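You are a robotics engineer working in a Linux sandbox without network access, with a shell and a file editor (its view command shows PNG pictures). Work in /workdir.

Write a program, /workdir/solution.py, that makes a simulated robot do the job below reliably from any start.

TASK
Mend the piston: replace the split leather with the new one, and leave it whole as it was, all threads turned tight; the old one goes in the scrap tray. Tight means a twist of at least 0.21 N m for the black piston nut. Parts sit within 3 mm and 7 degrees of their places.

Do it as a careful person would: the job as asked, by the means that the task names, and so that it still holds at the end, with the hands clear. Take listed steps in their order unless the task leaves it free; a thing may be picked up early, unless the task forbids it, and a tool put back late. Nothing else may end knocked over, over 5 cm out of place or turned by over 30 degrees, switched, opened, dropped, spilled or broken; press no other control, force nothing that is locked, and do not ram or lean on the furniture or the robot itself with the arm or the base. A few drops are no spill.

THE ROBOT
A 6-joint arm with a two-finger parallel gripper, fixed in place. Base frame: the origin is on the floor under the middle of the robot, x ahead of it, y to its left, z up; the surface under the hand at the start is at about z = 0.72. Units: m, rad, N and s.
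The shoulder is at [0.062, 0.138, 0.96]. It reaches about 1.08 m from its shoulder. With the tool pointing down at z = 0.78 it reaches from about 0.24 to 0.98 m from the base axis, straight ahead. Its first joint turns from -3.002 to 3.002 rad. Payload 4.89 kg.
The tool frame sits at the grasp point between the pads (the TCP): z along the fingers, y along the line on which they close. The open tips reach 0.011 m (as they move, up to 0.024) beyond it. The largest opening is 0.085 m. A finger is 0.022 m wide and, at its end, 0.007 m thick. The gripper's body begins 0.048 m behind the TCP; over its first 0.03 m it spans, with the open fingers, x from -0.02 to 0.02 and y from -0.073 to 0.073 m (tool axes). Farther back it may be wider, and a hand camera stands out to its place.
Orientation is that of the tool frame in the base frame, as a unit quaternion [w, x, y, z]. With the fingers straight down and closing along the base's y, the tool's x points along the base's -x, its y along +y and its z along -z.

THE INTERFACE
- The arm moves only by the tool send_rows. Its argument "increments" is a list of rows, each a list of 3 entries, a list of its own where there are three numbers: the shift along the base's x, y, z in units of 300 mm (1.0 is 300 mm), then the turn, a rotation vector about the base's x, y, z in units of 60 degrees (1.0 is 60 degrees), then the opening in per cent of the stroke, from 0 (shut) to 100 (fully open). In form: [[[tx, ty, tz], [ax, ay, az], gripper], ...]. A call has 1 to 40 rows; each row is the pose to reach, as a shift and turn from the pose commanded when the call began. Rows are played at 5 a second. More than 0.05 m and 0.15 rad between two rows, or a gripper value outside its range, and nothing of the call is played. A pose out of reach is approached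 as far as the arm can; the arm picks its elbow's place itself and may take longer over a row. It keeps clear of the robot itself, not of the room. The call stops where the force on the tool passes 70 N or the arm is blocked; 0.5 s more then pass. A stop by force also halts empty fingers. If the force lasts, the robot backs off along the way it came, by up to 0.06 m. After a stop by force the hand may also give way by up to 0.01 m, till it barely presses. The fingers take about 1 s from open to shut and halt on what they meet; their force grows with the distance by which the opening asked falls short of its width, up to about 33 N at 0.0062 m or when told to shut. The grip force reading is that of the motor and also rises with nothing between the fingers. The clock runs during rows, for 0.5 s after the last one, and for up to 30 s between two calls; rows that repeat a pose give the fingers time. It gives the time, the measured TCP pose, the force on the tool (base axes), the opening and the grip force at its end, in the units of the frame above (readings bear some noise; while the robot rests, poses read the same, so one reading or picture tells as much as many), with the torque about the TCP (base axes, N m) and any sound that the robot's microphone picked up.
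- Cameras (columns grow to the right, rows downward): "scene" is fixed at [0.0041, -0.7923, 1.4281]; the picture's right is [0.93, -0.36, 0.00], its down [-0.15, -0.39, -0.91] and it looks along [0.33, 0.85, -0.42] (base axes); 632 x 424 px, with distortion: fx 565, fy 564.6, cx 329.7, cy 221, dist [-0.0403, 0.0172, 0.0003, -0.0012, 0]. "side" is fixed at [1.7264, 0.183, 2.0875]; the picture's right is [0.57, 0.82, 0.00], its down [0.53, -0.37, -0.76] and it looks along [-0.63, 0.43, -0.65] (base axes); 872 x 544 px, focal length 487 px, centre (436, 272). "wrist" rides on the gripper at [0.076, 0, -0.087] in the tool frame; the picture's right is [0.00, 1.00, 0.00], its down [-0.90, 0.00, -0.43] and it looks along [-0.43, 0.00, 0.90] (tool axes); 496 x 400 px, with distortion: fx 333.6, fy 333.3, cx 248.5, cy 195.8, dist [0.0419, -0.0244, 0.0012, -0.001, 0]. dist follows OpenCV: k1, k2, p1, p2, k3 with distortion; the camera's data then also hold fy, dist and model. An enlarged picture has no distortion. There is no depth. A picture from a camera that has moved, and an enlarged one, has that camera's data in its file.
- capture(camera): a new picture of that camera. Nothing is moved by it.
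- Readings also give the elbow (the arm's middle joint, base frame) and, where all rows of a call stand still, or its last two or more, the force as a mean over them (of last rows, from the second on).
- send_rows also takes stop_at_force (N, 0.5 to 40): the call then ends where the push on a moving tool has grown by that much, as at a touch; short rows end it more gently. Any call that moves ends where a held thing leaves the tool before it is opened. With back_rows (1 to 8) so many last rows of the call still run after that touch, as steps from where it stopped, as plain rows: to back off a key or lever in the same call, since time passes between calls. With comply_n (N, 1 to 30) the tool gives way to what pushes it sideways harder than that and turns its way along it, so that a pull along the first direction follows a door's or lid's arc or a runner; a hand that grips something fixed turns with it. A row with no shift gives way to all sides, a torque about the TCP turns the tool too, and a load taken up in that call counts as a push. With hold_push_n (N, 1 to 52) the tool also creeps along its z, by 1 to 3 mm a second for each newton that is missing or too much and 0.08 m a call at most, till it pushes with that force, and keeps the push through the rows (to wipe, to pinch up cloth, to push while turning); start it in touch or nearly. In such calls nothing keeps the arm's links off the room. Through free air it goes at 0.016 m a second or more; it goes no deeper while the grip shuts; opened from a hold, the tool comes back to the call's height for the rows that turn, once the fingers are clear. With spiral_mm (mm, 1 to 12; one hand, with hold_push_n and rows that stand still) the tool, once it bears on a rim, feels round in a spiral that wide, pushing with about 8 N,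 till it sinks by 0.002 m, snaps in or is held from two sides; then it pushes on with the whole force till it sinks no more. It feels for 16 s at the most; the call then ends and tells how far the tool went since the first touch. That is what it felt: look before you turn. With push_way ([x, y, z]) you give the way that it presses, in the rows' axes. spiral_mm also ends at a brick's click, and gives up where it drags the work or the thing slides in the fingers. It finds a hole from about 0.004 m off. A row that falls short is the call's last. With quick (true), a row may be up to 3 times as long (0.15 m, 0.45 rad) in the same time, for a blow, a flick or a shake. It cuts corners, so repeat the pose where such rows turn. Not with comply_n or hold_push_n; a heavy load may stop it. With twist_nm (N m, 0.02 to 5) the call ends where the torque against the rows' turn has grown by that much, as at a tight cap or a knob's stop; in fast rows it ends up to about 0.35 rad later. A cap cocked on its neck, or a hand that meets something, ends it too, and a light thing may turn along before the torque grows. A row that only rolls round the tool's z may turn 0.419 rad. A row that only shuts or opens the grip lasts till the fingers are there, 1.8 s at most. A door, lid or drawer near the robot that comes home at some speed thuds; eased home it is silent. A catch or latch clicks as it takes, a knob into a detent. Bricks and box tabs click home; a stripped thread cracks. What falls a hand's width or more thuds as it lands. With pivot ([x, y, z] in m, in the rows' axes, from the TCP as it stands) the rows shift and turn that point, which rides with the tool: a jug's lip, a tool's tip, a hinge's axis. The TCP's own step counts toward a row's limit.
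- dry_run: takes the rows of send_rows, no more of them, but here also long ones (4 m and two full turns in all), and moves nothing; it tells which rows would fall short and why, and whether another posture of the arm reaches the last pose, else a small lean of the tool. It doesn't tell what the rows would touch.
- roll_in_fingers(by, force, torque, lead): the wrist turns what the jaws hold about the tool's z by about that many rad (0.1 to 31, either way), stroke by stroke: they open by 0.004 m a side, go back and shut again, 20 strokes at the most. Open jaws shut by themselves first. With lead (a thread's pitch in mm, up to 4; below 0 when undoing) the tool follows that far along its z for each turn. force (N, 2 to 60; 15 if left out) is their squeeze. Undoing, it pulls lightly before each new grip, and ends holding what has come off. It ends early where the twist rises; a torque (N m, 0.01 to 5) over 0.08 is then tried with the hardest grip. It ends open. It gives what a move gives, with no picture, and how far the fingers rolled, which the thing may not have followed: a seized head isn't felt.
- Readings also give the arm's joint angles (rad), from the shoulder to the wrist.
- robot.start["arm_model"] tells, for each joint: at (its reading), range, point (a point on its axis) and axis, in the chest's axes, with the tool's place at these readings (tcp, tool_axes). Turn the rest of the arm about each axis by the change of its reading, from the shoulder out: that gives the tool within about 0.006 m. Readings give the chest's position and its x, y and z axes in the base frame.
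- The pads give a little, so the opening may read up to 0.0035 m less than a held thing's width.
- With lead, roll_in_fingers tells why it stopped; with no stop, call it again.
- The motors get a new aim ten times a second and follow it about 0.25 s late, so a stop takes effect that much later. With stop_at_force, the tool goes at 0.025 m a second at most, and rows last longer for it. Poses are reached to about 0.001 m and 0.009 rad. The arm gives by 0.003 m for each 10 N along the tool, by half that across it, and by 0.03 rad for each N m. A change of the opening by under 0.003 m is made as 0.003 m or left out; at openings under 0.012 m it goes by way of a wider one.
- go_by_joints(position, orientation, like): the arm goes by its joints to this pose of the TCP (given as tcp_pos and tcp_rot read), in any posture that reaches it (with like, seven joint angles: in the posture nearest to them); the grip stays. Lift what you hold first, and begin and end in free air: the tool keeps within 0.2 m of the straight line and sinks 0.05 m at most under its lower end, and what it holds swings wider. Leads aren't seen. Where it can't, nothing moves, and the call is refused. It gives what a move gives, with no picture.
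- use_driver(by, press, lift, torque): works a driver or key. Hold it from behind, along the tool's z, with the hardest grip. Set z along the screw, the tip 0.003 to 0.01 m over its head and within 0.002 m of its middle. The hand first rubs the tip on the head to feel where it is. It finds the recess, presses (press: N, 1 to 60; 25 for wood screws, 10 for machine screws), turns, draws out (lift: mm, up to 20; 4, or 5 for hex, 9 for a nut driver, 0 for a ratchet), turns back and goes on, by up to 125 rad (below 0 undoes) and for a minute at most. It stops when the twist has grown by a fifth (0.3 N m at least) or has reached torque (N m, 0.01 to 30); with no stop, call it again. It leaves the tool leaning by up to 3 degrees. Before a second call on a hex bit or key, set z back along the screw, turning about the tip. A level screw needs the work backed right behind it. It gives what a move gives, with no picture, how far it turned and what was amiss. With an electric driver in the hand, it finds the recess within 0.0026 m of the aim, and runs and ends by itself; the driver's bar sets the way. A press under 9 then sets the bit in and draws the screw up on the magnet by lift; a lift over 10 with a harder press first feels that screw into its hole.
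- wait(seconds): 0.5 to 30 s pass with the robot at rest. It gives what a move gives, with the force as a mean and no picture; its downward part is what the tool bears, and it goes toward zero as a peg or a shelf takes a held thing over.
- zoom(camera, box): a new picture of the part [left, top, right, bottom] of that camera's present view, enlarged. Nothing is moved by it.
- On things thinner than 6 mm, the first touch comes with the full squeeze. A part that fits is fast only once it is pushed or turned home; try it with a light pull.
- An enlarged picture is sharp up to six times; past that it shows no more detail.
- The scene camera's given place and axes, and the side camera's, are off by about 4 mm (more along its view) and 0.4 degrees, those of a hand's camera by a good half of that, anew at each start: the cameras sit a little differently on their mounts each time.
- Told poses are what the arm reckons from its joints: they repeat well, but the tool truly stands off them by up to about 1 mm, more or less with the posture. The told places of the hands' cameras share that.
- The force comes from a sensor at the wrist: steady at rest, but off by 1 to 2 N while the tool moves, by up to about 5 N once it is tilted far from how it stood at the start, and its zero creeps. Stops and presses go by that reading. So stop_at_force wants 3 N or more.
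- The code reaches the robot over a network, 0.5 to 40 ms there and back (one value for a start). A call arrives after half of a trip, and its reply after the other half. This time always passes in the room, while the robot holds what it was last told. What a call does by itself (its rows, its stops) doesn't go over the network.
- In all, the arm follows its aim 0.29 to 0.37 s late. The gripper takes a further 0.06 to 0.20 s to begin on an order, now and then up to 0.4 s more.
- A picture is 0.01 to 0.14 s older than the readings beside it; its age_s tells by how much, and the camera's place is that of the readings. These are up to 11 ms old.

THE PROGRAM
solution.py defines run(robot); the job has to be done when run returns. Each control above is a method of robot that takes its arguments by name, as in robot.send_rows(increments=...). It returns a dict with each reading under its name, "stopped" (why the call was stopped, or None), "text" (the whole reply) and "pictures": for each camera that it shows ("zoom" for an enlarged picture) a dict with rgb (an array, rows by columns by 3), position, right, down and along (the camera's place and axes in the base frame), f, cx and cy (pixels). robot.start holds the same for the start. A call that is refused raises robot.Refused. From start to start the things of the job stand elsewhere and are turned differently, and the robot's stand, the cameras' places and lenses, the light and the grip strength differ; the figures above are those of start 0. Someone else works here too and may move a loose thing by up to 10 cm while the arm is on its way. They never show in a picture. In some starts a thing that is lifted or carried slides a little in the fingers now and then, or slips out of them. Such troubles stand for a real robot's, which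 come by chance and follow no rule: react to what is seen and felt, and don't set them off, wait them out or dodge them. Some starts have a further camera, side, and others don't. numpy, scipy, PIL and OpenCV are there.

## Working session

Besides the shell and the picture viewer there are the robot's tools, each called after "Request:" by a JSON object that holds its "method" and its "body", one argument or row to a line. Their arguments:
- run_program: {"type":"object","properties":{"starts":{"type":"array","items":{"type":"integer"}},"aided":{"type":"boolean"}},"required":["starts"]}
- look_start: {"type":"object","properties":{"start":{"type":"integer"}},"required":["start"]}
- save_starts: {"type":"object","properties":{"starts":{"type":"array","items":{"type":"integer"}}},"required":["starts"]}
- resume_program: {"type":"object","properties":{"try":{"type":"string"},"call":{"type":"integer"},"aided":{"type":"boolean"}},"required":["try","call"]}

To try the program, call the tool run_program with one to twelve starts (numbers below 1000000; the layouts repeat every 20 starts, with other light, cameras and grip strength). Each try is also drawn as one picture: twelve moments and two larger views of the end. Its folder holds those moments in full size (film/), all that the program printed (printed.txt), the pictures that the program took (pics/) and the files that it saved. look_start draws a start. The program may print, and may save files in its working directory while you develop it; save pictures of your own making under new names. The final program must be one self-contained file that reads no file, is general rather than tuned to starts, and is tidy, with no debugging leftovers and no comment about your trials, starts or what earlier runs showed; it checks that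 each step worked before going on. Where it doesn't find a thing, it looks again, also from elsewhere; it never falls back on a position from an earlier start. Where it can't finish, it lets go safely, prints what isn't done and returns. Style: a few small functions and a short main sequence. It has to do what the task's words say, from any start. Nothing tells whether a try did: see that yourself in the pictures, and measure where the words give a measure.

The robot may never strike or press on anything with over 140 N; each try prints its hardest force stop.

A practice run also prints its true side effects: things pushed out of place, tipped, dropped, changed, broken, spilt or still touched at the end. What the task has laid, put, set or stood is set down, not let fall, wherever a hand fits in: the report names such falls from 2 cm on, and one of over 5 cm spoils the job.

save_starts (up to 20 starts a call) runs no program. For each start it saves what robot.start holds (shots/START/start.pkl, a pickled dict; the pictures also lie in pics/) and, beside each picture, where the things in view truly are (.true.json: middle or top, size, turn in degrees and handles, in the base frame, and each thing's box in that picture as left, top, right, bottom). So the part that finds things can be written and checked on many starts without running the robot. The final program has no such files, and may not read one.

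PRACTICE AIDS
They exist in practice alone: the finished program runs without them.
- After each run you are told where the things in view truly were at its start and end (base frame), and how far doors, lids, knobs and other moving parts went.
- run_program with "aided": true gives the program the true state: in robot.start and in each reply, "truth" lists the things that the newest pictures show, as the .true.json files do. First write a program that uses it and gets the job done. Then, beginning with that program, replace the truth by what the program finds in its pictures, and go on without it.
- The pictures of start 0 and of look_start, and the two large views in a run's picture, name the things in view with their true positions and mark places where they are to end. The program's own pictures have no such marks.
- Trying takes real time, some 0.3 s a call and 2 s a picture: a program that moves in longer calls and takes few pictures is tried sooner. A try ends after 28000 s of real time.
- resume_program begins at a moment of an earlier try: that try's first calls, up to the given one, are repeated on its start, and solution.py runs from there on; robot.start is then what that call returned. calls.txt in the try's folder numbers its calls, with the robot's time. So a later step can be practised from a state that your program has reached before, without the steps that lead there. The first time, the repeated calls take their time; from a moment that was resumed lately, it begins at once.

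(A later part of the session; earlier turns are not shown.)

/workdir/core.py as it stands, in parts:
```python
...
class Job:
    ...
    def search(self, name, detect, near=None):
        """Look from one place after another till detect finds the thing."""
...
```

Request:
{"method": "run_program", "body": {
  "starts": [10,18,17,4,2,3,11,14,15,1,5,6],
  "aided": true
}}

```text
start 10: the program ran to its end; ended at 724 s after 298 calls; force stops 0; side effects: none; picture: runs/013_start10/film.png
truly, at the start (base frame, m): new leather middle [0.761, 0.097, 0.726], turned -167.0 degrees; brass spreader middle [0.68, 0.37, 0.748], turned -90.0 degrees; red valve disc middle [0.68, 0.37, 0.763], turned -90.0 degrees; black piston nut middle [0.68, 0.37, 0.775], turned -90.0 degrees; split leather middle [0.68, 0.37, 0.741], turned -90.0 degrees; scrap top [0.519, 0.045, 0.724], turned -85.0 degrees
truly, at the end (base frame, m): new leather middle [0.68, 0.37, 0.741], turned -165.0 degrees; brass spreader middle [0.68, 0.37, 0.748], turned -68.0 degrees; red valve disc middle [0.68, 0.37, 0.763], turned -82.0 degrees; black piston nut middle [0.68, 0.37, 0.775], turned 70.0 degrees; split leather middle [0.517, 0.045, 0.73], turned -84.0 degrees; scrap top [0.519, 0.045, 0.724], turned -85.0 degrees; blue dripper middle [0.674, 0.592, 0.743], turned -90.0 degrees; blue dripper middle [0.718, 0.592, 0.743], turned -90.0 degrees; red dripper middle [0.762, 0.592, 0.743], turned -90.0 degrees; white stopper middle [0.806, 0.592, 0.739], turned -90.0 degrees; red dripper middle [0.674, 0.638, 0.743], turned -90.0 degrees; green dripper middle [0.718, 0.638, 0.743], turned -90.0 degrees; pump piston leaflet middle [1.019, 0.413, 0.853], turned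 -82.0 degrees; white stopper middle [0.762, 0.638, 0.739], turned -90.0 degrees; red dripper middle [0.806, 0.638, 0.743], turned -90.0 degrees
The piston is mended and the split leather is in the scrap tray.
END t 723.9 calls 298 cpu 4.1

start 18: the program ran to its end; ended at 702 s after 292 calls; force stops 0; side effects: none; picture: runs/013_start18/film.png
truly, at the start (base frame, m): new leather middle [0.838, 0.046, 0.726], turned 75.0 degrees; brass spreader middle [0.73, 0.27, 0.748], turned -90.0 degrees; red valve disc middle [0.73, 0.27, 0.763], turned -90.0 degrees; black piston nut middle [0.73, 0.27, 0.775], turned -90.0 degrees; split leather middle [0.73, 0.27, 0.741], turned -90.0 degrees; scrap top [0.55, -0.093, 0.724], turned -56.0 degrees; blue dripper middle [0.724, 0.492, 0.743], turned -90.0 degrees; red dripper middle [0.724, 0.538, 0.743], turned -90.0 degrees
truly, at the end (base frame, m): new leather middle [0.73, 0.27, 0.741], turned 83.0 degrees; brass spreader middle [0.731, 0.27, 0.748], turned -67.0 degrees; red valve disc middle [0.73, 0.27, 0.763], turned -82.0 degrees; black piston nut middle [0.73, 0.27, 0.775], turned 48.0 degrees; split leather middle [0.552, -0.094, 0.73], turned -56.0 degrees; scrap top [0.55, -0.093, 0.724], turned -56.0 degrees; pump piston leaflet middle [1.02, 0.263, 0.853], turned -93.0 degrees; blue dripper middle [0.724, 0.492, 0.743], turned -90.0 degrees; blue dripper middle [0.768, 0.492, 0.743], turned -90.0 degrees; red dripper middle [0.812, 0.492, 0.743], turned -90.0 degrees; white stopper middle [0.856, 0.492, 0.739], turned -90.0 degrees; red dripper middle [0.724, 0.538, 0.743], turned -90.0 degrees; green dripper middle [0.768, 0.538, 0.743], turned -90.0 degrees; white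 stopper middle [0.812, 0.538, 0.739], turned -90.0 degrees; red dripper middle [0.856, 0.538, 0.743], turned -90.0 degrees
The piston is mended and the split leather is in the scrap tray.
END t 702.0 calls 292 cpu 4.3

start 17: the program ran to its end; ended at 615 s after 222 calls; force stops 0; side effects: none; picture: runs/013_start17/film.png
truly, at the start (base frame, m): new leather middle [0.826, 0.36, 0.726], turned -35.0 degrees; brass spreader middle [0.73, 0.32, 0.748], turned -90.0 degrees; red valve disc middle [0.73, 0.32, 0.763], turned -90.0 degrees; black piston nut middle [0.73, 0.32, 0.775], turned -90.0 degrees; split leather middle [0.73, 0.32, 0.741], turned -90.0 degrees; scrap top [0.737, 0.094, 0.724], turned -124.0 degrees
truly, at the end (base frame, m): new leather middle [0.73, 0.32, 0.741], turned -35.0 degrees; brass spreader middle [0.73, 0.32, 0.748], turned -90.0 degrees; red valve disc middle [0.729, 0.32, 0.763], turned -111.0 degrees; black piston nut middle [0.73, 0.32, 0.775], turned 64.0 degrees; split leather middle [0.737, 0.095, 0.73], turned -124.0 degrees; scrap top [0.737, 0.095, 0.724], turned -124.0 degrees; pump piston leaflet middle [1.018, 0.355, 0.853], turned -98.0 degrees; blue dripper middle [0.724, 0.542, 0.743], turned -90.0 degrees; blue dripper middle [0.768, 0.542, 0.743], turned -90.0 degrees; red dripper middle [0.812, 0.542, 0.743], turned -90.0 degrees; scrap tray middle [0.737, 0.095, 0.731], turned -124.0 degrees; white stopper middle [0.856, 0.542, 0.739], turned -90.0 degrees; red dripper middle [0.724, 0.588, 0.743], turned -90.0 degrees; green dripper middle [0.768, 0.588, 0.743], turned -90.0 degrees; white stopper middle [0.812, 0.588, 0.739], turned -90.0 degrees; red dripper middle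 [0.856, 0.588, 0.743], turned -90.0 degrees
The piston is mended and the split leather is in the scrap tray.
END t 614.9 calls 222 cpu 3.5

start 4: the program ran to its end; ended at 616 s after 220 calls; force stops 0; side effects: none; picture: runs/013_start4/film.png
truly, at the start (base frame, m): new leather middle [0.789, 0.253, 0.726], turned 129.0 degrees; brass spreader middle [0.68, 0.27, 0.748], turned -90.0 degrees; red valve disc middle [0.68, 0.27, 0.763], turned -90.0 degrees; black piston nut middle [0.68, 0.27, 0.775], turned -90.0 degrees; split leather middle [0.68, 0.27, 0.741], turned -90.0 degrees; scrap top [0.708, 0.042, 0.724], turned -123.0 degrees; bee house leaflet middle [0.751, -0.28, 0.853], turned 90.0 degrees; scrap tray middle [0.708, 0.042, 0.731], turned -123.0 degrees
truly, at the end (base frame, m): new leather middle [0.679, 0.27, 0.741], turned 137.0 degrees; brass spreader middle [0.68, 0.27, 0.748], turned -90.0 degrees; red valve disc middle [0.681, 0.27, 0.763], turned -90.0 degrees; black piston nut middle [0.68, 0.27, 0.775], turned 36.0 degrees; split leather middle [0.709, 0.041, 0.73], turned -124.0 degrees; scrap top [0.708, 0.042, 0.724], turned -123.0 degrees; blue dripper middle [0.674, 0.492, 0.743], turned -90.0 degrees; blue dripper middle [0.718, 0.492, 0.743], turned -90.0 degrees; red dripper middle [0.762, 0.492, 0.743], turned -90.0 degrees; pump piston leaflet middle [0.993, 0.302, 0.853], turned -80.0 degrees; scrap tray middle [0.708, 0.042, 0.731], turned -123.0 degrees; white stopper middle [0.806, 0.492, 0.739], turned -90.0 degrees; red dripper middle [0.674, 0.538, 0.743], turned -90.0 degrees; green dripper middle [0.718, 0.538, 0.743], turned -90.0 degrees; white stopper middle [0.762,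 0.538, 0.739], turned -90.0 degrees; red dripper middle [0.806, 0.538, 0.743], turned -90.0 degrees
The piston is mended and the split leather is in the scrap tray.
END t 615.8 calls 220 cpu 3.9

start 2: the program ran to its end; ended at 683 s after 252 calls; force stops 0; side effects: none; picture: runs/013_start2/film.png
truly, at the start (base frame, m): new leather middle [0.857, 0.261, 0.726], turned 11.0 degrees; brass spreader middle [0.78, 0.42, 0.748], turned -90.0 degrees; red valve disc middle [0.78, 0.42, 0.763], turned -90.0 degrees; black piston nut middle [0.78, 0.42, 0.775], turned -90.0 degrees; split leather middle [0.78, 0.42, 0.741], turned -90.0 degrees; scrap top [0.644, 0.074, 0.724], turned -64.0 degrees; scrap tray middle [0.644, 0.074, 0.731], turned -64.0 degrees; bee house leaflet middle [0.851, -0.13, 0.853], turned 90.0 degrees
truly, at the end (base frame, m): new leather middle [0.781, 0.42, 0.741], turned 11.0 degrees; brass spreader middle [0.78, 0.42, 0.748], turned -90.0 degrees; red valve disc middle [0.781, 0.42, 0.763], turned -111.0 degrees; black piston nut middle [0.78, 0.42, 0.775], turned 68.0 degrees; split leather middle [0.643, 0.074, 0.73], turned -65.0 degrees; scrap top [0.644, 0.074, 0.724], turned -64.0 degrees; blue dripper middle [0.774, 0.642, 0.743], turned -90.0 degrees; blue dripper middle [0.818, 0.642, 0.743], turned -90.0 degrees; red dripper middle [0.862, 0.642, 0.743], turned -90.0 degrees; pump piston leaflet middle [1.083, 0.463, 0.853], turned -82.0 degrees; white stopper middle [0.906, 0.642, 0.739], turned -90.0 degrees; red dripper middle [0.774, 0.688, 0.743], turned -90.0 degrees; green dripper middle [0.818, 0.688, 0.743], turned -90.0 degrees; white stopper middle [0.862, 0.688, 0.739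], turned -90.0 degrees; red dripper middle [0.906, 0.688, 0.743], turned -90.0 degrees
The piston is mended and the split leather is in the scrap tray.
END t 683.5 calls 252 cpu 4.3

start 3: the program ran to its end; ended at 669 s after 257 calls; force stops 0; side effects: none; picture: runs/013_start3/film.png
truly, at the start (base frame, m): new leather middle [0.709, 0.223, 0.726], turned 157.0 degrees; brass spreader middle [0.68, 0.37, 0.748], turned -90.0 degrees; red valve disc middle [0.68, 0.37, 0.763], turned -90.0 degrees; black piston nut middle [0.68, 0.37, 0.775], turned -90.0 degrees; split leather middle [0.68, 0.37, 0.741], turned -90.0 degrees; scrap top [0.537, 0.107, 0.724], turned -111.0 degrees; scrap tray middle [0.537, 0.107, 0.731], turned -111.0 degrees
truly, at the end (base frame, m): new leather middle [0.68, 0.37, 0.741], turned 156.0 degrees; brass spreader middle [0.681, 0.37, 0.748], turned -61.0 degrees; red valve disc middle [0.681, 0.37, 0.763], turned -112.0 degrees; black piston nut middle [0.68, 0.37, 0.775], turned 67.0 degrees; split leather middle [0.534, 0.109, 0.73], turned -112.0 degrees; scrap top [0.537, 0.107, 0.724], turned -111.0 degrees; blue dripper middle [0.674, 0.592, 0.743], turned -90.0 degrees; blue dripper middle [0.718, 0.592, 0.743], turned -90.0 degrees; red dripper middle [0.762, 0.592, 0.743], turned -90.0 degrees; white stopper middle [0.806, 0.592, 0.739], turned -90.0 degrees; red dripper middle [0.674, 0.638, 0.743], turned -90.0 degrees; green dripper middle [0.718, 0.638, 0.743], turned -90.0 degrees; white stopper middle [0.762, 0.638, 0.739], turned -90.0 degrees; pump piston leaflet middle [1.033, 0.398, 0.853], turned -86.0 degrees; red dripper middle [0.806, 0.638, 0.743], turned -90.0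 degrees; scrap tray middle [0.537, 0.107, 0.731], turned -111.0 degrees
The piston is mended and the split leather is in the scrap tray.
END t 669.5 calls 257 cpu 3.9

start 11: the program ran to its end; ended at 656 s after 245 calls; force stops 0; side effects: none; picture: runs/013_start11/film.png
truly, at the start (base frame, m): new leather middle [0.86, 0.076, 0.726], turned 105.0 degrees; brass spreader middle [0.78, 0.32, 0.748], turned -90.0 degrees; red valve disc middle [0.78, 0.32, 0.763], turned -90.0 degrees; black piston nut middle [0.78, 0.32, 0.775], turned -90.0 degrees; split leather middle [0.78, 0.32, 0.741], turned -90.0 degrees; scrap top [0.581, 0.065, 0.724], turned -75.0 degrees; scrap tray middle [0.581, 0.065, 0.731], turned -75.0 degrees
truly, at the end (base frame, m): new leather middle [0.779, 0.32, 0.741], turned 105.0 degrees; brass spreader middle [0.78, 0.32, 0.748], turned -33.0 degrees; red valve disc middle [0.781, 0.32, 0.763], turned -110.0 degrees; black piston nut middle [0.78, 0.32, 0.775], turned 71.0 degrees; split leather middle [0.578, 0.066, 0.73], turned -76.0 degrees; scrap top [0.581, 0.065, 0.724], turned -75.0 degrees; blue dripper middle [0.774, 0.542, 0.743], turned -90.0 degrees; blue dripper middle [0.818, 0.542, 0.743], turned -90.0 degrees; red dripper middle [0.862, 0.542, 0.743], turned -90.0 degrees; white stopper middle [0.906, 0.542, 0.739], turned -90.0 degrees; red dripper middle [0.774, 0.588, 0.743], turned -90.0 degrees; green dripper middle [0.818, 0.588, 0.743], turned -90.0 degrees; pump piston leaflet middle [1.114, 0.329, 0.853], turned -89.0 degrees; white stopper middle [0.862, 0.588, 0.739], turned -90.0 degrees; red dripper middle [0.906, 0.588, 0.743], turned -90.0 degrees
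The piston is mended and the split leather is in the scrap tray.
END t 656.3 calls 245 cpu 3.7

start 14: the program ran to its end; ended at 654 s after 242 calls; force stops 0; side effects: none; picture: runs/013_start14/film.png
truly, at the start (base frame, m): new leather middle [0.859, 0.158, 0.726], turned -48.0 degrees; brass spreader middle [0.78, 0.32, 0.748], turned -90.0 degrees; red valve disc middle [0.78, 0.32, 0.763], turned -90.0 degrees; black piston nut middle [0.78, 0.32, 0.775], turned -90.0 degrees; split leather middle [0.78, 0.32, 0.741], turned -90.0 degrees; scrap top [0.654, -0.017, 0.724], turned -122.0 degrees; scrap tray middle [0.654, -0.017, 0.731], turned -122.0 degrees; bee house leaflet middle [0.851, -0.23, 0.853], turned 90.0 degrees
truly, at the end (base frame, m): new leather middle [0.78, 0.319, 0.741], turned -48.0 degrees; brass spreader middle [0.78, 0.32, 0.748], turned -90.0 degrees; red valve disc middle [0.779, 0.319, 0.763], turned -119.0 degrees; black piston nut middle [0.78, 0.32, 0.775], turned 59.0 degrees; split leather middle [0.652, -0.016, 0.73], turned -120.0 degrees; scrap top [0.654, -0.017, 0.724], turned -122.0 degrees; blue dripper middle [0.774, 0.542, 0.743], turned -90.0 degrees; blue dripper middle [0.818, 0.542, 0.743], turned -90.0 degrees; red dripper middle [0.862, 0.542, 0.743], turned -90.0 degrees; white stopper middle [0.906, 0.542, 0.739], turned -90.0 degrees; red dripper middle [0.774, 0.588, 0.743], turned -90.0 degrees; green dripper middle [0.818, 0.588, 0.743], turned -90.0 degrees; white stopper middle [0.862, 0.588, 0.739], turned -90.0 degrees; red dripper middle [0.906, 0.588, 0.743], turned -90.0 degrees; pump piston leaflet middle [1.135, 0.342, 0.853], turned -88.0 degrees
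The piston is mended and the split leather is in the scrap tray.
END t 654.1 calls 242 cpu 3.7

start 15: the program ran to its end; ended at 703 s after 277 calls; force stops 0; side effects: none; picture: runs/013_start15/film.png
truly, at the start (base frame, m): new leather middle [0.734, 0.162, 0.726], turned -130.0 degrees; brass spreader middle [0.68, 0.37, 0.748], turned -90.0 degrees; red valve disc middle [0.68, 0.37, 0.763], turned -90.0 degrees; black piston nut middle [0.68, 0.37, 0.775], turned -90.0 degrees; split leather middle [0.68, 0.37, 0.741], turned -90.0 degrees; scrap top [0.569, 0.123, 0.724], turned -121.0 degrees; scrap tray middle [0.569, 0.123, 0.731], turned -121.0 degrees
truly, at the end (base frame, m): new leather middle [0.681, 0.37, 0.741], turned -123.0 degrees; brass spreader middle [0.681, 0.37, 0.748], turned -68.0 degrees; red valve disc middle [0.681, 0.37, 0.763], turned -152.0 degrees; black piston nut middle [0.68, 0.37, 0.775], turned 73.0 degrees; split leather middle [0.569, 0.124, 0.73], turned -120.0 degrees; scrap top [0.569, 0.123, 0.724], turned -121.0 degrees; blue dripper middle [0.674, 0.592, 0.743], turned -90.0 degrees; blue dripper middle [0.718, 0.592, 0.743], turned -90.0 degrees; red dripper middle [0.762, 0.592, 0.743], turned -90.0 degrees; pump piston leaflet middle [0.997, 0.397, 0.853], turned -86.0 degrees; white stopper middle [0.806, 0.592, 0.739], turned -90.0 degrees; red dripper middle [0.674, 0.638, 0.743], turned -90.0 degrees; green dripper middle [0.718, 0.638, 0.743], turned -90.0 degrees; white stopper middle [0.762, 0.638, 0.739], turned -90.0 degrees; scrap tray middle [0.569, 0.123, 0.731], turned -121.0 degrees; red dripper middle [0.806, 0.638, 0.743], turned -90.0 degrees
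The piston is mended and the split leather is in the scrap tray.
END t 703.2 calls 277 cpu 3.9

start 1: the program ran to its end; ended at 601 s after 405 calls; force stops 0; side effects: none; picture: runs/013_start1/film.png
truly, at the start (base frame, m): new leather middle [0.738, 0.199, 0.726], turned 83.0 degrees; brass spreader middle [0.68, 0.32, 0.748], turned -90.0 degrees; red valve disc middle [0.68, 0.32, 0.763], turned -90.0 degrees; black piston nut middle [0.68, 0.32, 0.775], turned -90.0 degrees; split leather middle [0.68, 0.32, 0.741], turned -90.0 degrees; scrap top [0.472, 0.039, 0.724], turned -88.0 degrees; scrap tray middle [0.472, 0.039, 0.731], turned -88.0 degrees
truly, at the end (base frame, m): new leather middle [0.68, 0.32, 0.741], turned 84.0 degrees; brass spreader middle [0.68, 0.32, 0.748], turned -90.0 degrees; red valve disc middle [0.681, 0.32, 0.763], turned -110.0 degrees; black piston nut middle [0.546, 0.05, 0.727], turned 84.0 degrees; split leather middle [0.47, 0.04, 0.73], turned -87.0 degrees; scrap top [0.471, 0.039, 0.724], turned -87.0 degrees; bee house leaflet middle [0.751, -0.23, 0.853], turned 90.0 degrees; scrap tray middle [0.471, 0.039, 0.731], turned -87.0 degrees
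Not finished: the piston nut is nowhere to be seen.
END t 601.5 calls 405 cpu 7.5

start 5: the program ran to its end; ended at 623 s after 224 calls; force stops 0; side effects: none; picture: runs/013_start5/film.png
truly, at the start (base frame, m): new leather middle [0.698, 0.115, 0.726], turned 129.0 degrees; brass spreader middle [0.73, 0.27, 0.748], turned -90.0 degrees; red valve disc middle [0.73, 0.27, 0.763], turned -90.0 degrees; black piston nut middle [0.73, 0.27, 0.775], turned -90.0 degrees; split leather middle [0.73, 0.27, 0.741], turned -90.0 degrees; scrap top [0.586, -0.129, 0.724], turned -74.0 degrees; scrap tray middle [0.586, -0.129, 0.731], turned -74.0 degrees
truly, at the end (base frame, m): new leather middle [0.73, 0.27, 0.741], turned 129.0 degrees; brass spreader middle [0.73, 0.27, 0.748], turned -90.0 degrees; red valve disc middle [0.73, 0.27, 0.763], turned -111.0 degrees; black piston nut middle [0.73, 0.27, 0.775], turned 32.0 degrees; split leather middle [0.586, -0.13, 0.73], turned -76.0 degrees; scrap top [0.586, -0.129, 0.724], turned -74.0 degrees; pump piston leaflet middle [1.023, 0.298, 0.853], turned -87.0 degrees; blue dripper middle [0.724, 0.492, 0.743], turned -90.0 degrees; blue dripper middle [0.768, 0.492, 0.743], turned -90.0 degrees; red dripper middle [0.812, 0.492, 0.743], turned -90.0 degrees; white stopper middle [0.856, 0.492, 0.739], turned -90.0 degrees; red dripper middle [0.724, 0.538, 0.743], turned -90.0 degrees; green dripper middle [0.768, 0.538, 0.743], turned -90.0 degrees; white stopper middle [0.812, 0.538, 0.739], turned -90.0 degrees; red dripper middle [0.856, 0.538, 0.743], turned -90.0 degrees
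The piston is mended and the split leather is in the scrap tray.
END t 623.0 calls 224 cpu 4.1

start 6: the program ran to its end; ended at 693 s after 260 calls; force stops 0; side effects: none; picture: runs/013_start6/film.png
truly, at the start (base frame, m): new leather middle [0.715, 0.172, 0.726], turned 47.0 degrees; brass spreader middle [0.73, 0.32, 0.748], turned -90.0 degrees; red valve disc middle [0.73, 0.32, 0.763], turned -90.0 degrees; black piston nut middle [0.73, 0.32, 0.775], turned -90.0 degrees; split leather middle [0.73, 0.32, 0.741], turned -90.0 degrees; scrap top [0.626, -0.057, 0.724], turned -102.0 degrees; scrap tray middle [0.626, -0.057, 0.731], turned -102.0 degrees; bee house leaflet middle [0.801, -0.23, 0.853], turned 90.0 degrees
truly, at the end (base frame, m): new leather middle [0.73, 0.32, 0.741], turned 46.0 degrees; brass spreader middle [0.73, 0.32, 0.748], turned -90.0 degrees; red valve disc middle [0.731, 0.32, 0.763], turned -150.0 degrees; black piston nut middle [0.73, 0.32, 0.775], turned 69.0 degrees; split leather middle [0.624, -0.056, 0.73], turned -100.0 degrees; scrap top [0.626, -0.057, 0.724], turned -102.0 degrees; pump piston leaflet middle [1.004, 0.36, 0.853], turned -91.0 degrees; blue dripper middle [0.724, 0.542, 0.743], turned -90.0 degrees; blue dripper middle [0.768, 0.542, 0.743], turned -90.0 degrees; red dripper middle [0.812, 0.542, 0.743], turned -90.0 degrees; white stopper middle [0.856, 0.542, 0.739], turned -90.0 degrees; red dripper middle [0.724, 0.588, 0.743], turned -90.0 degrees; green dripper middle [0.768, 0.588, 0.743], turned -90.0 degrees; white stopper middle [0.812, 0.588, 0.739], turned -90.0 degrees; red dripper middle [0.856, 0.588, 0.743], turned -90.0 degrees
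The piston is mended and the split leather is in the scrap tray.
END t 693.2 calls 260 cpu 4.2
```

```bash
cd /workdir && cp core.py core_v1.py && cat > dig.py <<'EOF'
import sys,re,glob,numpy as np
vec=lambda l,k:np.array([float(x) for x in l.split(k+'=[')[1].split(']')[0].split()])
for d in sorted(glob.glob(f'runs/{sys.argv[1]}_start*')):
    L=open(d+'/log.txt').read().split('\n'); out=[]; c=0; ctx=[]; hold=[]; ins=0; srch=0
    for i,l in enumerate(L):
        m=re.search(r'#(\d+) ',l)
        if m: c=int(m.group(1))
        s=l.strip()
        if s.startswith('>'):
            dep=(len(l)-len(s))//2; ctx=ctx[:dep]+[s[1:30].split('Pose')[0].split('[')[0].strip()]
            if s.startswith('>search') and 'detect' in s: out.append(f'#{c} {s[:40]}')
        for key in ('leant','left the tool','blocked','out of reach','crack','thud','sound','heard'):
            if key in l: out.append(f'#{c} {ctx[-1]}: '+re.sub(r'lean=.*?Mz=\S+','',s)[len(str(c))+2:230]); break
        if s.startswith('<') and s.endswith('False') and not s.startswith('<in_tray'): out.append(f'#{c} {s} {ctx[0]}')
        if s.startswith('fit') and ctx and len(ctx)>1:
            a=float(re.search(r'agree=([\d.]+)',s).group(1)); dv=(vec(s,'top')-vec(s,'guess'))*1e3
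            if ctx[-1].startswith('sits_well'):
                n=vec(s,'n')
                if np.abs(dv).max()>1.6 or np.abs(n).max()>1.6 or a<0.68: out.append(f'#{c} HOLD {ctx[-1][10:]} d={dv.round(1)} n={n} {s[s.index("agree"):]}')
                hold.append(ctx[-1][10:13])
            elif ctx[-1].startswith(('locate','line_up')) and 'zoom' in L[i-1] and 'capture' in L[i-2] and (a<0.68 or np.hypot(*dv[:2])>8): out.append(f'#{c} {ctx[-1]} d={dv.round(0)} {s[s.index("agree"):]}')
    print('==',d[5:],'holds',''.join(h[0] for h in hold),open(d+'/printed.txt').read().strip().replace('\n',' | ').replace('The piston is mended and the split leather is in the scrap tray.','OK'))
    for o in out[:int(sys.argv[2]) if len(sys.argv)>2 else 10]: print('   ',o)
EOF
python dig.py 013
```

```text
== 013_start1 holds nnnsvpp Not finished: the piston nut is nowhere to be seen. | END t 601.5 calls 405 cpu 7.5
    #125 <pick False bring new leather mount seate
    #130 locate new leather d=[ 3. -7. -1.] agree=0.22 sq=-0.000 err(mm)=[-62.9  32.    0.3] truetilt=0
    #142 <slip_on False bring new leather mount seate
    #268 locate piston nut d=[-1. -0. -4.] agree=0.39 sq=0.000 err(mm)=[134.5 271.2  45.4] truetilt=180
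    #272 >search piston nut detect [0.6802 0.3203
    #311 search piston nut detect: send_rows16  t=566 p=[0.7635, 0.4905, 1.0507] yaw=0.00  op=0.0851 gf=0.1 out of reach, approached as far as the arm can: row 2 (row 2: joint 3 at its end (1 is at the shoulder); short by 0.03 m and 0.0 rad)
    #318 >search piston nut detect [1.0543 0.4298
    #319 search piston nut detect: send_rows7  t=567 p=[0.7659, 0.4882, 1.0498] yaw=0.00  op=0.0851 gf=0.2 out of reach, approached as far as the arm can: row 1 (row 1: joint 3 at its end (1 is at the shoulder); short by 0.037 m and 0.0 rad)
== 013_start10 holds nnnnnnsvvvp OK | END t 723.9 calls 298 cpu 4.1
    #129 <slip_on False bring new leather mount seate
    #139 locate new leather d=[10. -4. -0.] agree=1.00 sq=0.000 err(mm)=[-0.1 -0.2 -0.3] truetilt=0
    #177 <slip_on False bring new leather mount seate
    #223 HOLD spreader 0.00038277 d=[ 0.6  0.4 -0.2] n=[-0.2  0.2] agree=0.65 sq=0.000 err(mm)=[ 0.1 -0.6  0.2] truetilt=0
== 013_start11 holds nsvp OK | END t 656.3 calls 245 cpu 3.7
    #86 set_down spreader: send_rows9  t=300 p=[0.6474, 0.4107, 0.7856] yaw=0.00  op=0.0248 gf=0.0 stopped in row 9: the held thing left the tool; the commanded pose is now the measured one
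    #91 locate spreader d=[ -3. -10.  -8.] agree=0.30 sq=0.000 err(mm)=[-18.3   6.2  -7.9] truetilt=0
    #132 line_up new leather: send_rows4  t=359 p=[0.8524, 0.0766, 0.743] yaw=-0.01  op=0.0525 gf=11.5 mean force: [0.17, -0.44, 0.78] / stopped in row 4: the held thing left the tool; the commanded pose is now the measured one
    #132 <slip_on False bring new leather mount seate
    #148 line_up new leather: send_rows4  t=382 p=[0.5921, 0.3046, 0.7408] yaw=-0.00  op=0.052 gf=8.1 mean force: [-0.15, -0.96, 1.46] / stopped in row 4: the held thing left the tool; the commanded pose is now the measured one
== 013_start14 holds nsvp OK | END t 654.1 calls 242 cpu 3.7
    #129 <slip_on False bring new leather mount seate
== 013_start15 holds nsvvvvp OK | END t 703.2 calls 277 cpu 3.9
    #129 <slip_on False bring new leather mount seate
    #179 HOLD spreader 0.00117179 d=[-1.8  0.2  0.1] n=[-0.4 -0.2] agree=0.66 sq=0.001 err(mm)=[ 0.6 -0.1  0.8] truetilt=0
    #217 HOLD valve disc 0.062435 d=[-4.5 -0.2  5.8] n=[ 4.2 -0.2] agree=0.66 sq=0.062 err(mm)=[-4.3 -0.6  6.7] truetilt=1
    #217 <sits_well False bring valve disc mount seated
    #217 <slip_on False bring valve disc mount seated
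== 013_start17 holds nsvp OK | END t 614.9 calls 222 cpu 3.5
== 013_start18 holds nnnnnnsvp OK | END t 702.0 calls 292 cpu 4.3
    #131 <slip_on False bring new leather mount seate
    #141 locate new leather d=[9. 3. 0.] agree=0.99 sq=-0.000 err(mm)=[ 1.8 -0.1  0.1] truetilt=0
    #181 <slip_on False bring new leather mount seate
== 013_start2 holds nsvp OK | END t 683.5 calls 252 cpu 4.3
    #141 <slip_on False bring new leather mount seate
== 013_start3 holds nsvp OK | END t 669.5 calls 257 cpu 3.9
    #129 <slip_on False bring new leather mount seate
    #145 <pick False bring new leather mount seate
    #150 locate new leather d=[5. 6. 1.] agree=0.28 sq=-0.000 err(mm)=[ 17.9 -73.1   1. ] truetilt=0
== 013_start4 holds nsvp OK | END t 615.8 calls 220 cpu 3.9
== 013_start5 holds nsvp OK | END t 623.0 calls 224 cpu 4.1
== 013_start6 holds nsvvvvvp OK | END t 693.2 calls 260 cpu 4.2
    #193 HOLD valve disc 0.058917 d=[-0.2  0.1  0.4] n=[2.  0.2] agree=0.97 sq=0.059 err(mm)=[ 0.  -0.7  1.1] truetilt=2
    #200 HOLD valve disc 0.058917 d=[-4.4  0.2  6. ] n=[3.8 0.1] agree=0.72 sq=0.059 err(mm)=[-3.6 -0.5  5.9] truetilt=0
    #200 <sits_well False bring valve disc mount seated
    #200 <slip_on False bring valve disc mount seated
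```

```bash
cd /workdir && cat > lg.sh <<'EOF'
#!/bin/bash
# lg.sh run from to
awk -v a=$2 -v b=$3 '{ if (match($0,/#[0-9]+ /)) c=substr($0,RSTART+1,RLENGTH-2)+0; if (c>=a && c<=b) print }' /workdir/runs/$1/log.txt | grep -v "capture\|zoom" | sed -e 's/^ *//' -e 's/the force on the tool changed by.*/FORCE/' -e 's/mean force.*\]//' -e "s/{'stop_at_force': \([0-9]*\)}/f\1/" -e 's/send_rows/r/' -e 's/stopped in row/st/' -e 's/; the commanded pose is now the measured one//' | cut -c1-${4:-200}
EOF
chmod +x lg.sh; ./lg.sh 013_start1 244 272; echo; ./lg.sh 013_start10 139 178
```

```text
#244 r2  t=500 p=[0.5596, 0.3217, 0.7698] yaw=-0.17 lean=[-0.004 -0.002] F=[0.2, 0.1, 0.7] Mz=0.0 op=0.0429 gf=0.1 
#245 r9 f5 t=503 p=[0.5605, 0.3217, 0.7469] yaw=-0.17 lean=[-0.004 -0.002] F=[0.4, 0.0, 0.6] Mz=0.01 op=0.0429 gf=0.1 
#246 r4  t=505 p=[0.5605, 0.3218, 0.747] yaw=-0.17 lean=[-0.004 -0.002] F=[0.5, -0.2, 0.8] Mz=0.01 op=0.0307 gf=42.9 
<pick True
>mount piston nut 
>slip_on piston nut 0.056999999999999995 
fit piston nut guess=[0.5605 0.3218 0.7357] top=[0.56   0.3219 0.7357] n=[ 0. -0.] agree=0.81 sq=0.000 err(mm)=[0.  0.9 0.2] truetilt=0
#249 r6  t=507 p=[0.56, 0.3215, 0.7785] yaw=-0.17 lean=[-0.004 -0.002] F=[0.2, -0.1, -0.2] Mz=-0.01 op=0.0307 gf=43.2 
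#250 r7  t=509 p=[0.6801, 0.32, 0.8162] yaw=-0.01 lean=[0.006 0.008] F=[0.2, -0.2, -0.3] Mz=0.0 op=0.0307 gf=42.8 
>sits_well piston nut 0.0002854046305863663 
fit piston nut guess=[0.6801 0.32   0.8049] top=[0.6798 0.3198 0.8048] n=[-0.4 -0.5] agree=0.83 sq=0.000 err(mm)=[-0.1 -0.2  0.3] truetilt=1
<sits_well True
#253 r2  t=510 p=[0.6808, 0.3207, 0.8117] yaw=-0.01 lean=[0.006 0.008] F=[0.2, 0.1, 0.2] Mz=0.02 op=0.0307 gf=43.1 
#254 r5 f4 t=512 p=[0.6809, 0.3208, 0.8076] yaw=-0.01 lean=[0.006 0.006] F=[0.3, 0.2, 0.3] Mz=0.01 op=0.0304 gf=42.9 st 4: FORCE
#255 r3  t=513 p=[0.6806, 0.321, 0.8153] yaw=-0.01 lean=[0.006 0.008] F=[-0.2, 0.2, -0.8] Mz=-0.02 op=0.0304 gf=43.1 
#256 r2  t=514 p=[0.6805, 0.3202, 0.8165] yaw=0.00 lean=[-0.004 -0.004] F=[0.0, -0.1, -0.2] Mz=0.0 op=0.0304 gf=43.1 
>sits_well piston nut 0.0002854046305863663 
fit piston nut guess=[0.6801 0.32   0.8052] top=[0.6794 0.3201 0.8053] n=[0.9 0.8] agree=0.83 sq=0.000 err(mm)=[-0.7  0.   0.8] truetilt=1
<sits_well True
#259 r2  t=515 p=[0.6816, 0.3205, 0.8125] yaw=0.00 lean=[-0.004 -0.004] F=[0.7, 0.1, 0.1] Mz=0.01 op=0.0304 gf=42.7 
#260 r6 f4 t=517 p=[0.6811, 0.3201, 0.8048] yaw=0.00 lean=[-0.004 -0.004] F=[-2.1, -0.7, -1.3] Mz=-0.01 op=0.0304 gf=42.7 st 5: FORCE
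<slip_on True
>screw_down 
#261 roll_in_fingers0 {'by': 16, 'force': 30, 'lead': np.float64(1.5), 'torque': 0.3} t=539 p=[0.6808, 0.32, 0.8052] yaw=0.87 lean=[ 0.003 -0.003] F=[0.5, -0.2, 0.4] Mz=0.0 op=0.0 gf=35.2  / fingers r
>let_go piston nut 
#262 r4  t=542 p=[0.6811, 0.32, 0.8054] yaw=0.87 lean=[ 0.003 -0.003] F=[0.3, 0.1, 0.5] Mz=-0.01 op=0.0436 gf=0.0 
#263 r3  t=543 p=[0.6808, 0.3207, 0.8307] yaw=0.87 lean=[ 0.003 -0.003] F=[0.3, 0.0, 0.3] Mz=-0.01 op=0.0436 gf=0.1 
>locate piston nut 
#264 r3  t=544 p=[0.6804, 0.3203, 0.8807] yaw=0.87 lean=[ 0.003 -0.003] F=[0.0, 0.5, 0.0] Mz=-0.02 op=0.0436 gf=0.0 
#265 r8  t=547 p=[0.6805, 0.3204, 0.8807] yaw=0.00 lean=[ 0.    -0.006] F=[0.3, 0.5, 0.0] Mz=-0.02 op=0.0436 gf=0.1 
#266 r4  t=548 p=[0.68, 0.3202, 0.7998] yaw=0.00 lean=[0. 0.] F=[0.4, 0.2, 0.6] Mz=0.01 op=0.0851 gf=0.0 
fit piston nut guess=[0.6802 0.3203 0.7837] top=[0.6795 0.3201 0.7798] n=[-7.4 -8.5] agree=0.39 sq=0.000 err(mm)=[134.5 271.2  45.4] truetilt=180
fit piston nut guess=[0.8134 0.182  0.7357] top=[0.8225 0.1901 0.7353] n=[-0.5 -0.9] agree=0.23 sq=-0.000 err(mm)=[276.6 140.2   0.8] truetilt=180
fit piston nut guess=[0.8134 0.458  0.7357] top=[0.8283 0.4544 0.7311] n=[-0.5 -1.6] agree=0.18 sq=0.000 err(mm)=[282.4 404.6  -3.4] truetilt=180
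fit piston nut guess=[0.7874 0.182  0.7357] top=[0.7894 0.1834 0.7276] n=[-2.2  5.6] agree=0.27 sq=0.000 err(mm)=[243.7 132.7  -6.9] truetilt=180
fit piston nut guess=[0.6802 0.3203 0.7837] top=[0.6824 0.3198 0.7778] n=[1.6 6.7] agree=0.32 sq=0.000 err(mm)=[136.2 268.9  43.3] truetilt=180
>search piston nut detect [0.6802 0.3203] 

fit new leather guess=[0.4871 0.3424 0.732 ] top=[0.4969 0.3388 0.7317] n=[ 0.1 -0.1] agree=1.00 sq=0.000 err(mm)=[-0.1 -0.2 -0.3] truetilt=0
<locate Pose([0.4968 0.3388 0.732 ] tilt 0.0)
>pick new leather Pose([0.4968 0.3388 0.732 ] tilt 0.0) 
>line_up new leather Pose([0.4968 0.3388 0.732 ] tilt 0.0) 
#140 r3  t=389 p=[0.4976, 0.3388, 0.7997] yaw=0.00 lean=[0. 0.] F=[-0.3, 0.2, 1.4] Mz=0.01 op=0.0852 gf=0.1 
fit new leather guess=[0.4968 0.3388 0.732 ] top=[0.4969 0.3385 0.7319] n=[ 0.2 -0.1] agree=1.00 sq=0.000 err(mm)=[-0.1 -0.5 -0.1] truetilt=0
<line_up Pose([0.4968 0.3385 0.732 ] tilt 0.0)
#143 r2  t=390 p=[0.4958, 0.3385, 0.7617] yaw=0.00 lean=[0. 0.] F=[0.4, 0.0, 0.6] Mz=0.0 op=0.0683 gf=0.0 
#144 r8 f5 t=392 p=[0.4976, 0.3379, 0.741] yaw=0.00 lean=[0. 0.] F=[-0.1, 0.5, 0.7] Mz=0.01 op=0.0683 gf=0.1 
#145 r4  t=394 p=[0.4977, 0.3379, 0.7413] yaw=0.00 lean=[0. 0.] F=[0.0, 0.3, 0.9] Mz=0.02 op=0.0508 gf=9.7 
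<pick True
>mount new leather 
>slip_on new leather 0.015 
fit new leather guess=[0.4977 0.3379 0.732 ] top=[0.497  0.3379 0.732 ] n=[ 0. -0.] agree=0.91 sq=0.061 err(mm)=[ 0.  -0.1 -0. ] truetilt=0
#148 r6  t=396 p=[0.4973, 0.3381, 0.7728] yaw=0.00 lean=[0. 0.] F=[0.2, 0.3, -0.1] Mz=-0.01 op=0.0508 gf=10.1 
#149 r10  t=399 p=[0.6798, 0.3695, 0.8104] yaw=0.00 lean=[0. 0.] F=[-0.6, 0.2, 0.4] Mz=-0.01 op=0.0508 gf=9.6 
>sits_well new leather 0.06055272759111646 
fit new leather guess=[0.6798 0.3695 0.8011] top=[0.6794 0.3696 0.8013] n=[ 0.3 -0.1] agree=0.88 sq=0.061 err(mm)=[ 0.4 -0.4  0.3] truetilt=0
<sits_well True
#152 r2  t=400 p=[0.6811, 0.3696, 0.8064] yaw=0.00 lean=[0.002 0.   ] F=[-0.6, 0.0, 0.6] Mz=0.0 op=0.0508 gf=10.1 
#153 r20 f4 t=401 p=[0.6811, 0.3697, 0.8011] yaw=0.00 lean=[0.002 0.   ] F=[0.3, -0.1, 0.2] Mz=-0.02 op=0.0508 gf=9.1 st 5: FORCE
#154 r3  t=403 p=[0.6811, 0.3697, 0.81] yaw=0.00 lean=[0. 0.] F=[-0.5, 0.1, -0.3] Mz=0.0 op=0.0508 gf=9.4 
#155 r2  t=404 p=[0.6806, 0.3688, 0.8111] yaw=0.00 lean=[0. 0.] F=[-0.1, 0.1, -0.3] Mz=-0.03 op=0.0508 gf=9.1 
>sits_well new leather 0.06055272759111646 
fit new leather guess=[0.6803 0.3689 0.8018] top=[0.6802 0.3688 0.8021] n=[ 0.3 -0.1] agree=0.89 sq=0.061 err(mm)=[ 0.2 -0.2  0.1] truetilt=0
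<sits_well True
#158 r2  t=405 p=[0.6819, 0.3691, 0.8058] yaw=0.00 lean=[0.002 0.   ] F=[-0.6, 0.1, 0.4] Mz=0.01 op=0.0508 gf=9.7 
#159 r19 f4 t=406 p=[0.6815, 0.3689, 0.8014] yaw=0.00 lean=[0. 0.] F=[-0.4, 0.3, 0.3] Mz=0.0 op=0.0508 gf=9.6 st 4: FORCE
#160 r3  t=407 p=[0.6817, 0.3688, 0.8104] yaw=0.00 lean=[0. 0.] F=[-0.1, 0.6, -0.4] Mz=-0.01 op=0.0508 gf=9.7 
#161 r2  t=408 p=[0.6807, 0.3695, 0.8101] yaw=0.00 lean=[0. 0.] F=[0.1, 0.4, -0.3] Mz=-0.01 op=0.0508 gf=10.0 
>sits_well new leather 0.06055272759111646 
fit new leather guess=[0.6805 0.3695 0.8008] top=[0.6807 0.3698 0.8012] n=[ 0.6 -0.1] agree=0.89 sq=0.061 err(mm)=[ 0.7 -0.2  0.2] truetilt=0
<sits_well True
#164 r2  t=409 p=[0.6792, 0.3688, 0.8065] yaw=0.00 lean=[0.002 0.   ] F=[0.3, -0.1, 0.4] Mz=0.01 op=0.0508 gf=9.2 
#165 r20 f4 t=411 p=[0.6798, 0.3692, 0.8005] yaw=0.00 lean=[0. 0.] F=[1.1, 0.2, -0.3] Mz=-0.02 op=0.0508 gf=9.9 st 5: FORCE
#166 r3  t=412 p=[0.6792, 0.3685, 0.8107] yaw=0.00 lean=[0. 0.] F=[-0.1, 0.0, -0.1] Mz=0.0 op=0.0508 gf=9.4 
#167 r2  t=413 p=[0.6797, 0.3691, 0.8107] yaw=0.00 lean=[0. 0.] F=[-0.6, 0.1, -0.1] Mz=-0.01 op=0.0508 gf=9.7 
>sits_well new leather 0.06055272759111646 
fit new leather guess=[0.6801 0.3694 0.8014] top=[0.6794 0.3695 0.8016] n=[ 0.5 -0.1] agree=0.88 sq=0.061 err(mm)=[ 0.4 -0.5 -0.4] truetilt=0
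<sits_well True
#170 r2  t=414 p=[0.6834, 0.3692, 0.8066] yaw=0.00 lean=[0.002 0.   ] F=[-0.4, 0.3, 0.0] Mz=0.01 op=0.0508 gf=10.1 
#171 r20 f4 t=416 p=[0.6833, 0.3693, 0.8018] yaw=0.00 lean=[0.002 0.   ] F=[-0.1, -0.2, 1.3] Mz=0.01 op=0.0508 gf=10.3 st 4: FORCE
#172 r3  t=417 p=[0.6832, 0.3695, 0.811] yaw=0.00 lean=[0.002 0.   ] F=[0.0, 0.2, -0.1] Mz=-0.02 op=0.0508 gf=9.5 
#173 r2  t=418 p=[0.6803, 0.3688, 0.8097] yaw=0.00 lean=[0.002 0.   ] F=[0.5, 0.2, 0.3] Mz=-0.01 op=0.0508 gf=10.1 
>sits_well new leather 0.06055272759111646 
fit new leather guess=[0.6802 0.3692 0.8004] top=[0.68   0.3691 0.801 ] n=[ 1. -0.] agree=0.88 sq=0.061 err(mm)=[-0.1  0.1 -0. ] truetilt=1
<sits_well True
#176 r2  t=419 p=[0.6788, 0.3686, 0.8066] yaw=0.00 lean=[0.002 0.   ] F=[0.0, 0.1, 0.2] Mz=0.0 op=0.0508 gf=10.1 
#177 r20 f4 t=420 p=[0.679, 0.3687, 0.8017] yaw=0.00 lean=[0. 0.] F=[0.0, 0.2, 0.8] Mz=0.01 op=0.0508 gf=10.0 st 4: FORCE
<slip_on False
>park new leather 
>set_down new leather [0.4873 0.3434 0.72  ] 
#178 r3  t=422 p=[0.6789, 0.3687, 0.8108] yaw=0.00 lean=[0. 0.] F=[-0.4, 0.1, -0.5] Mz=-0.01 op=0.0508 gf=10.0 
```

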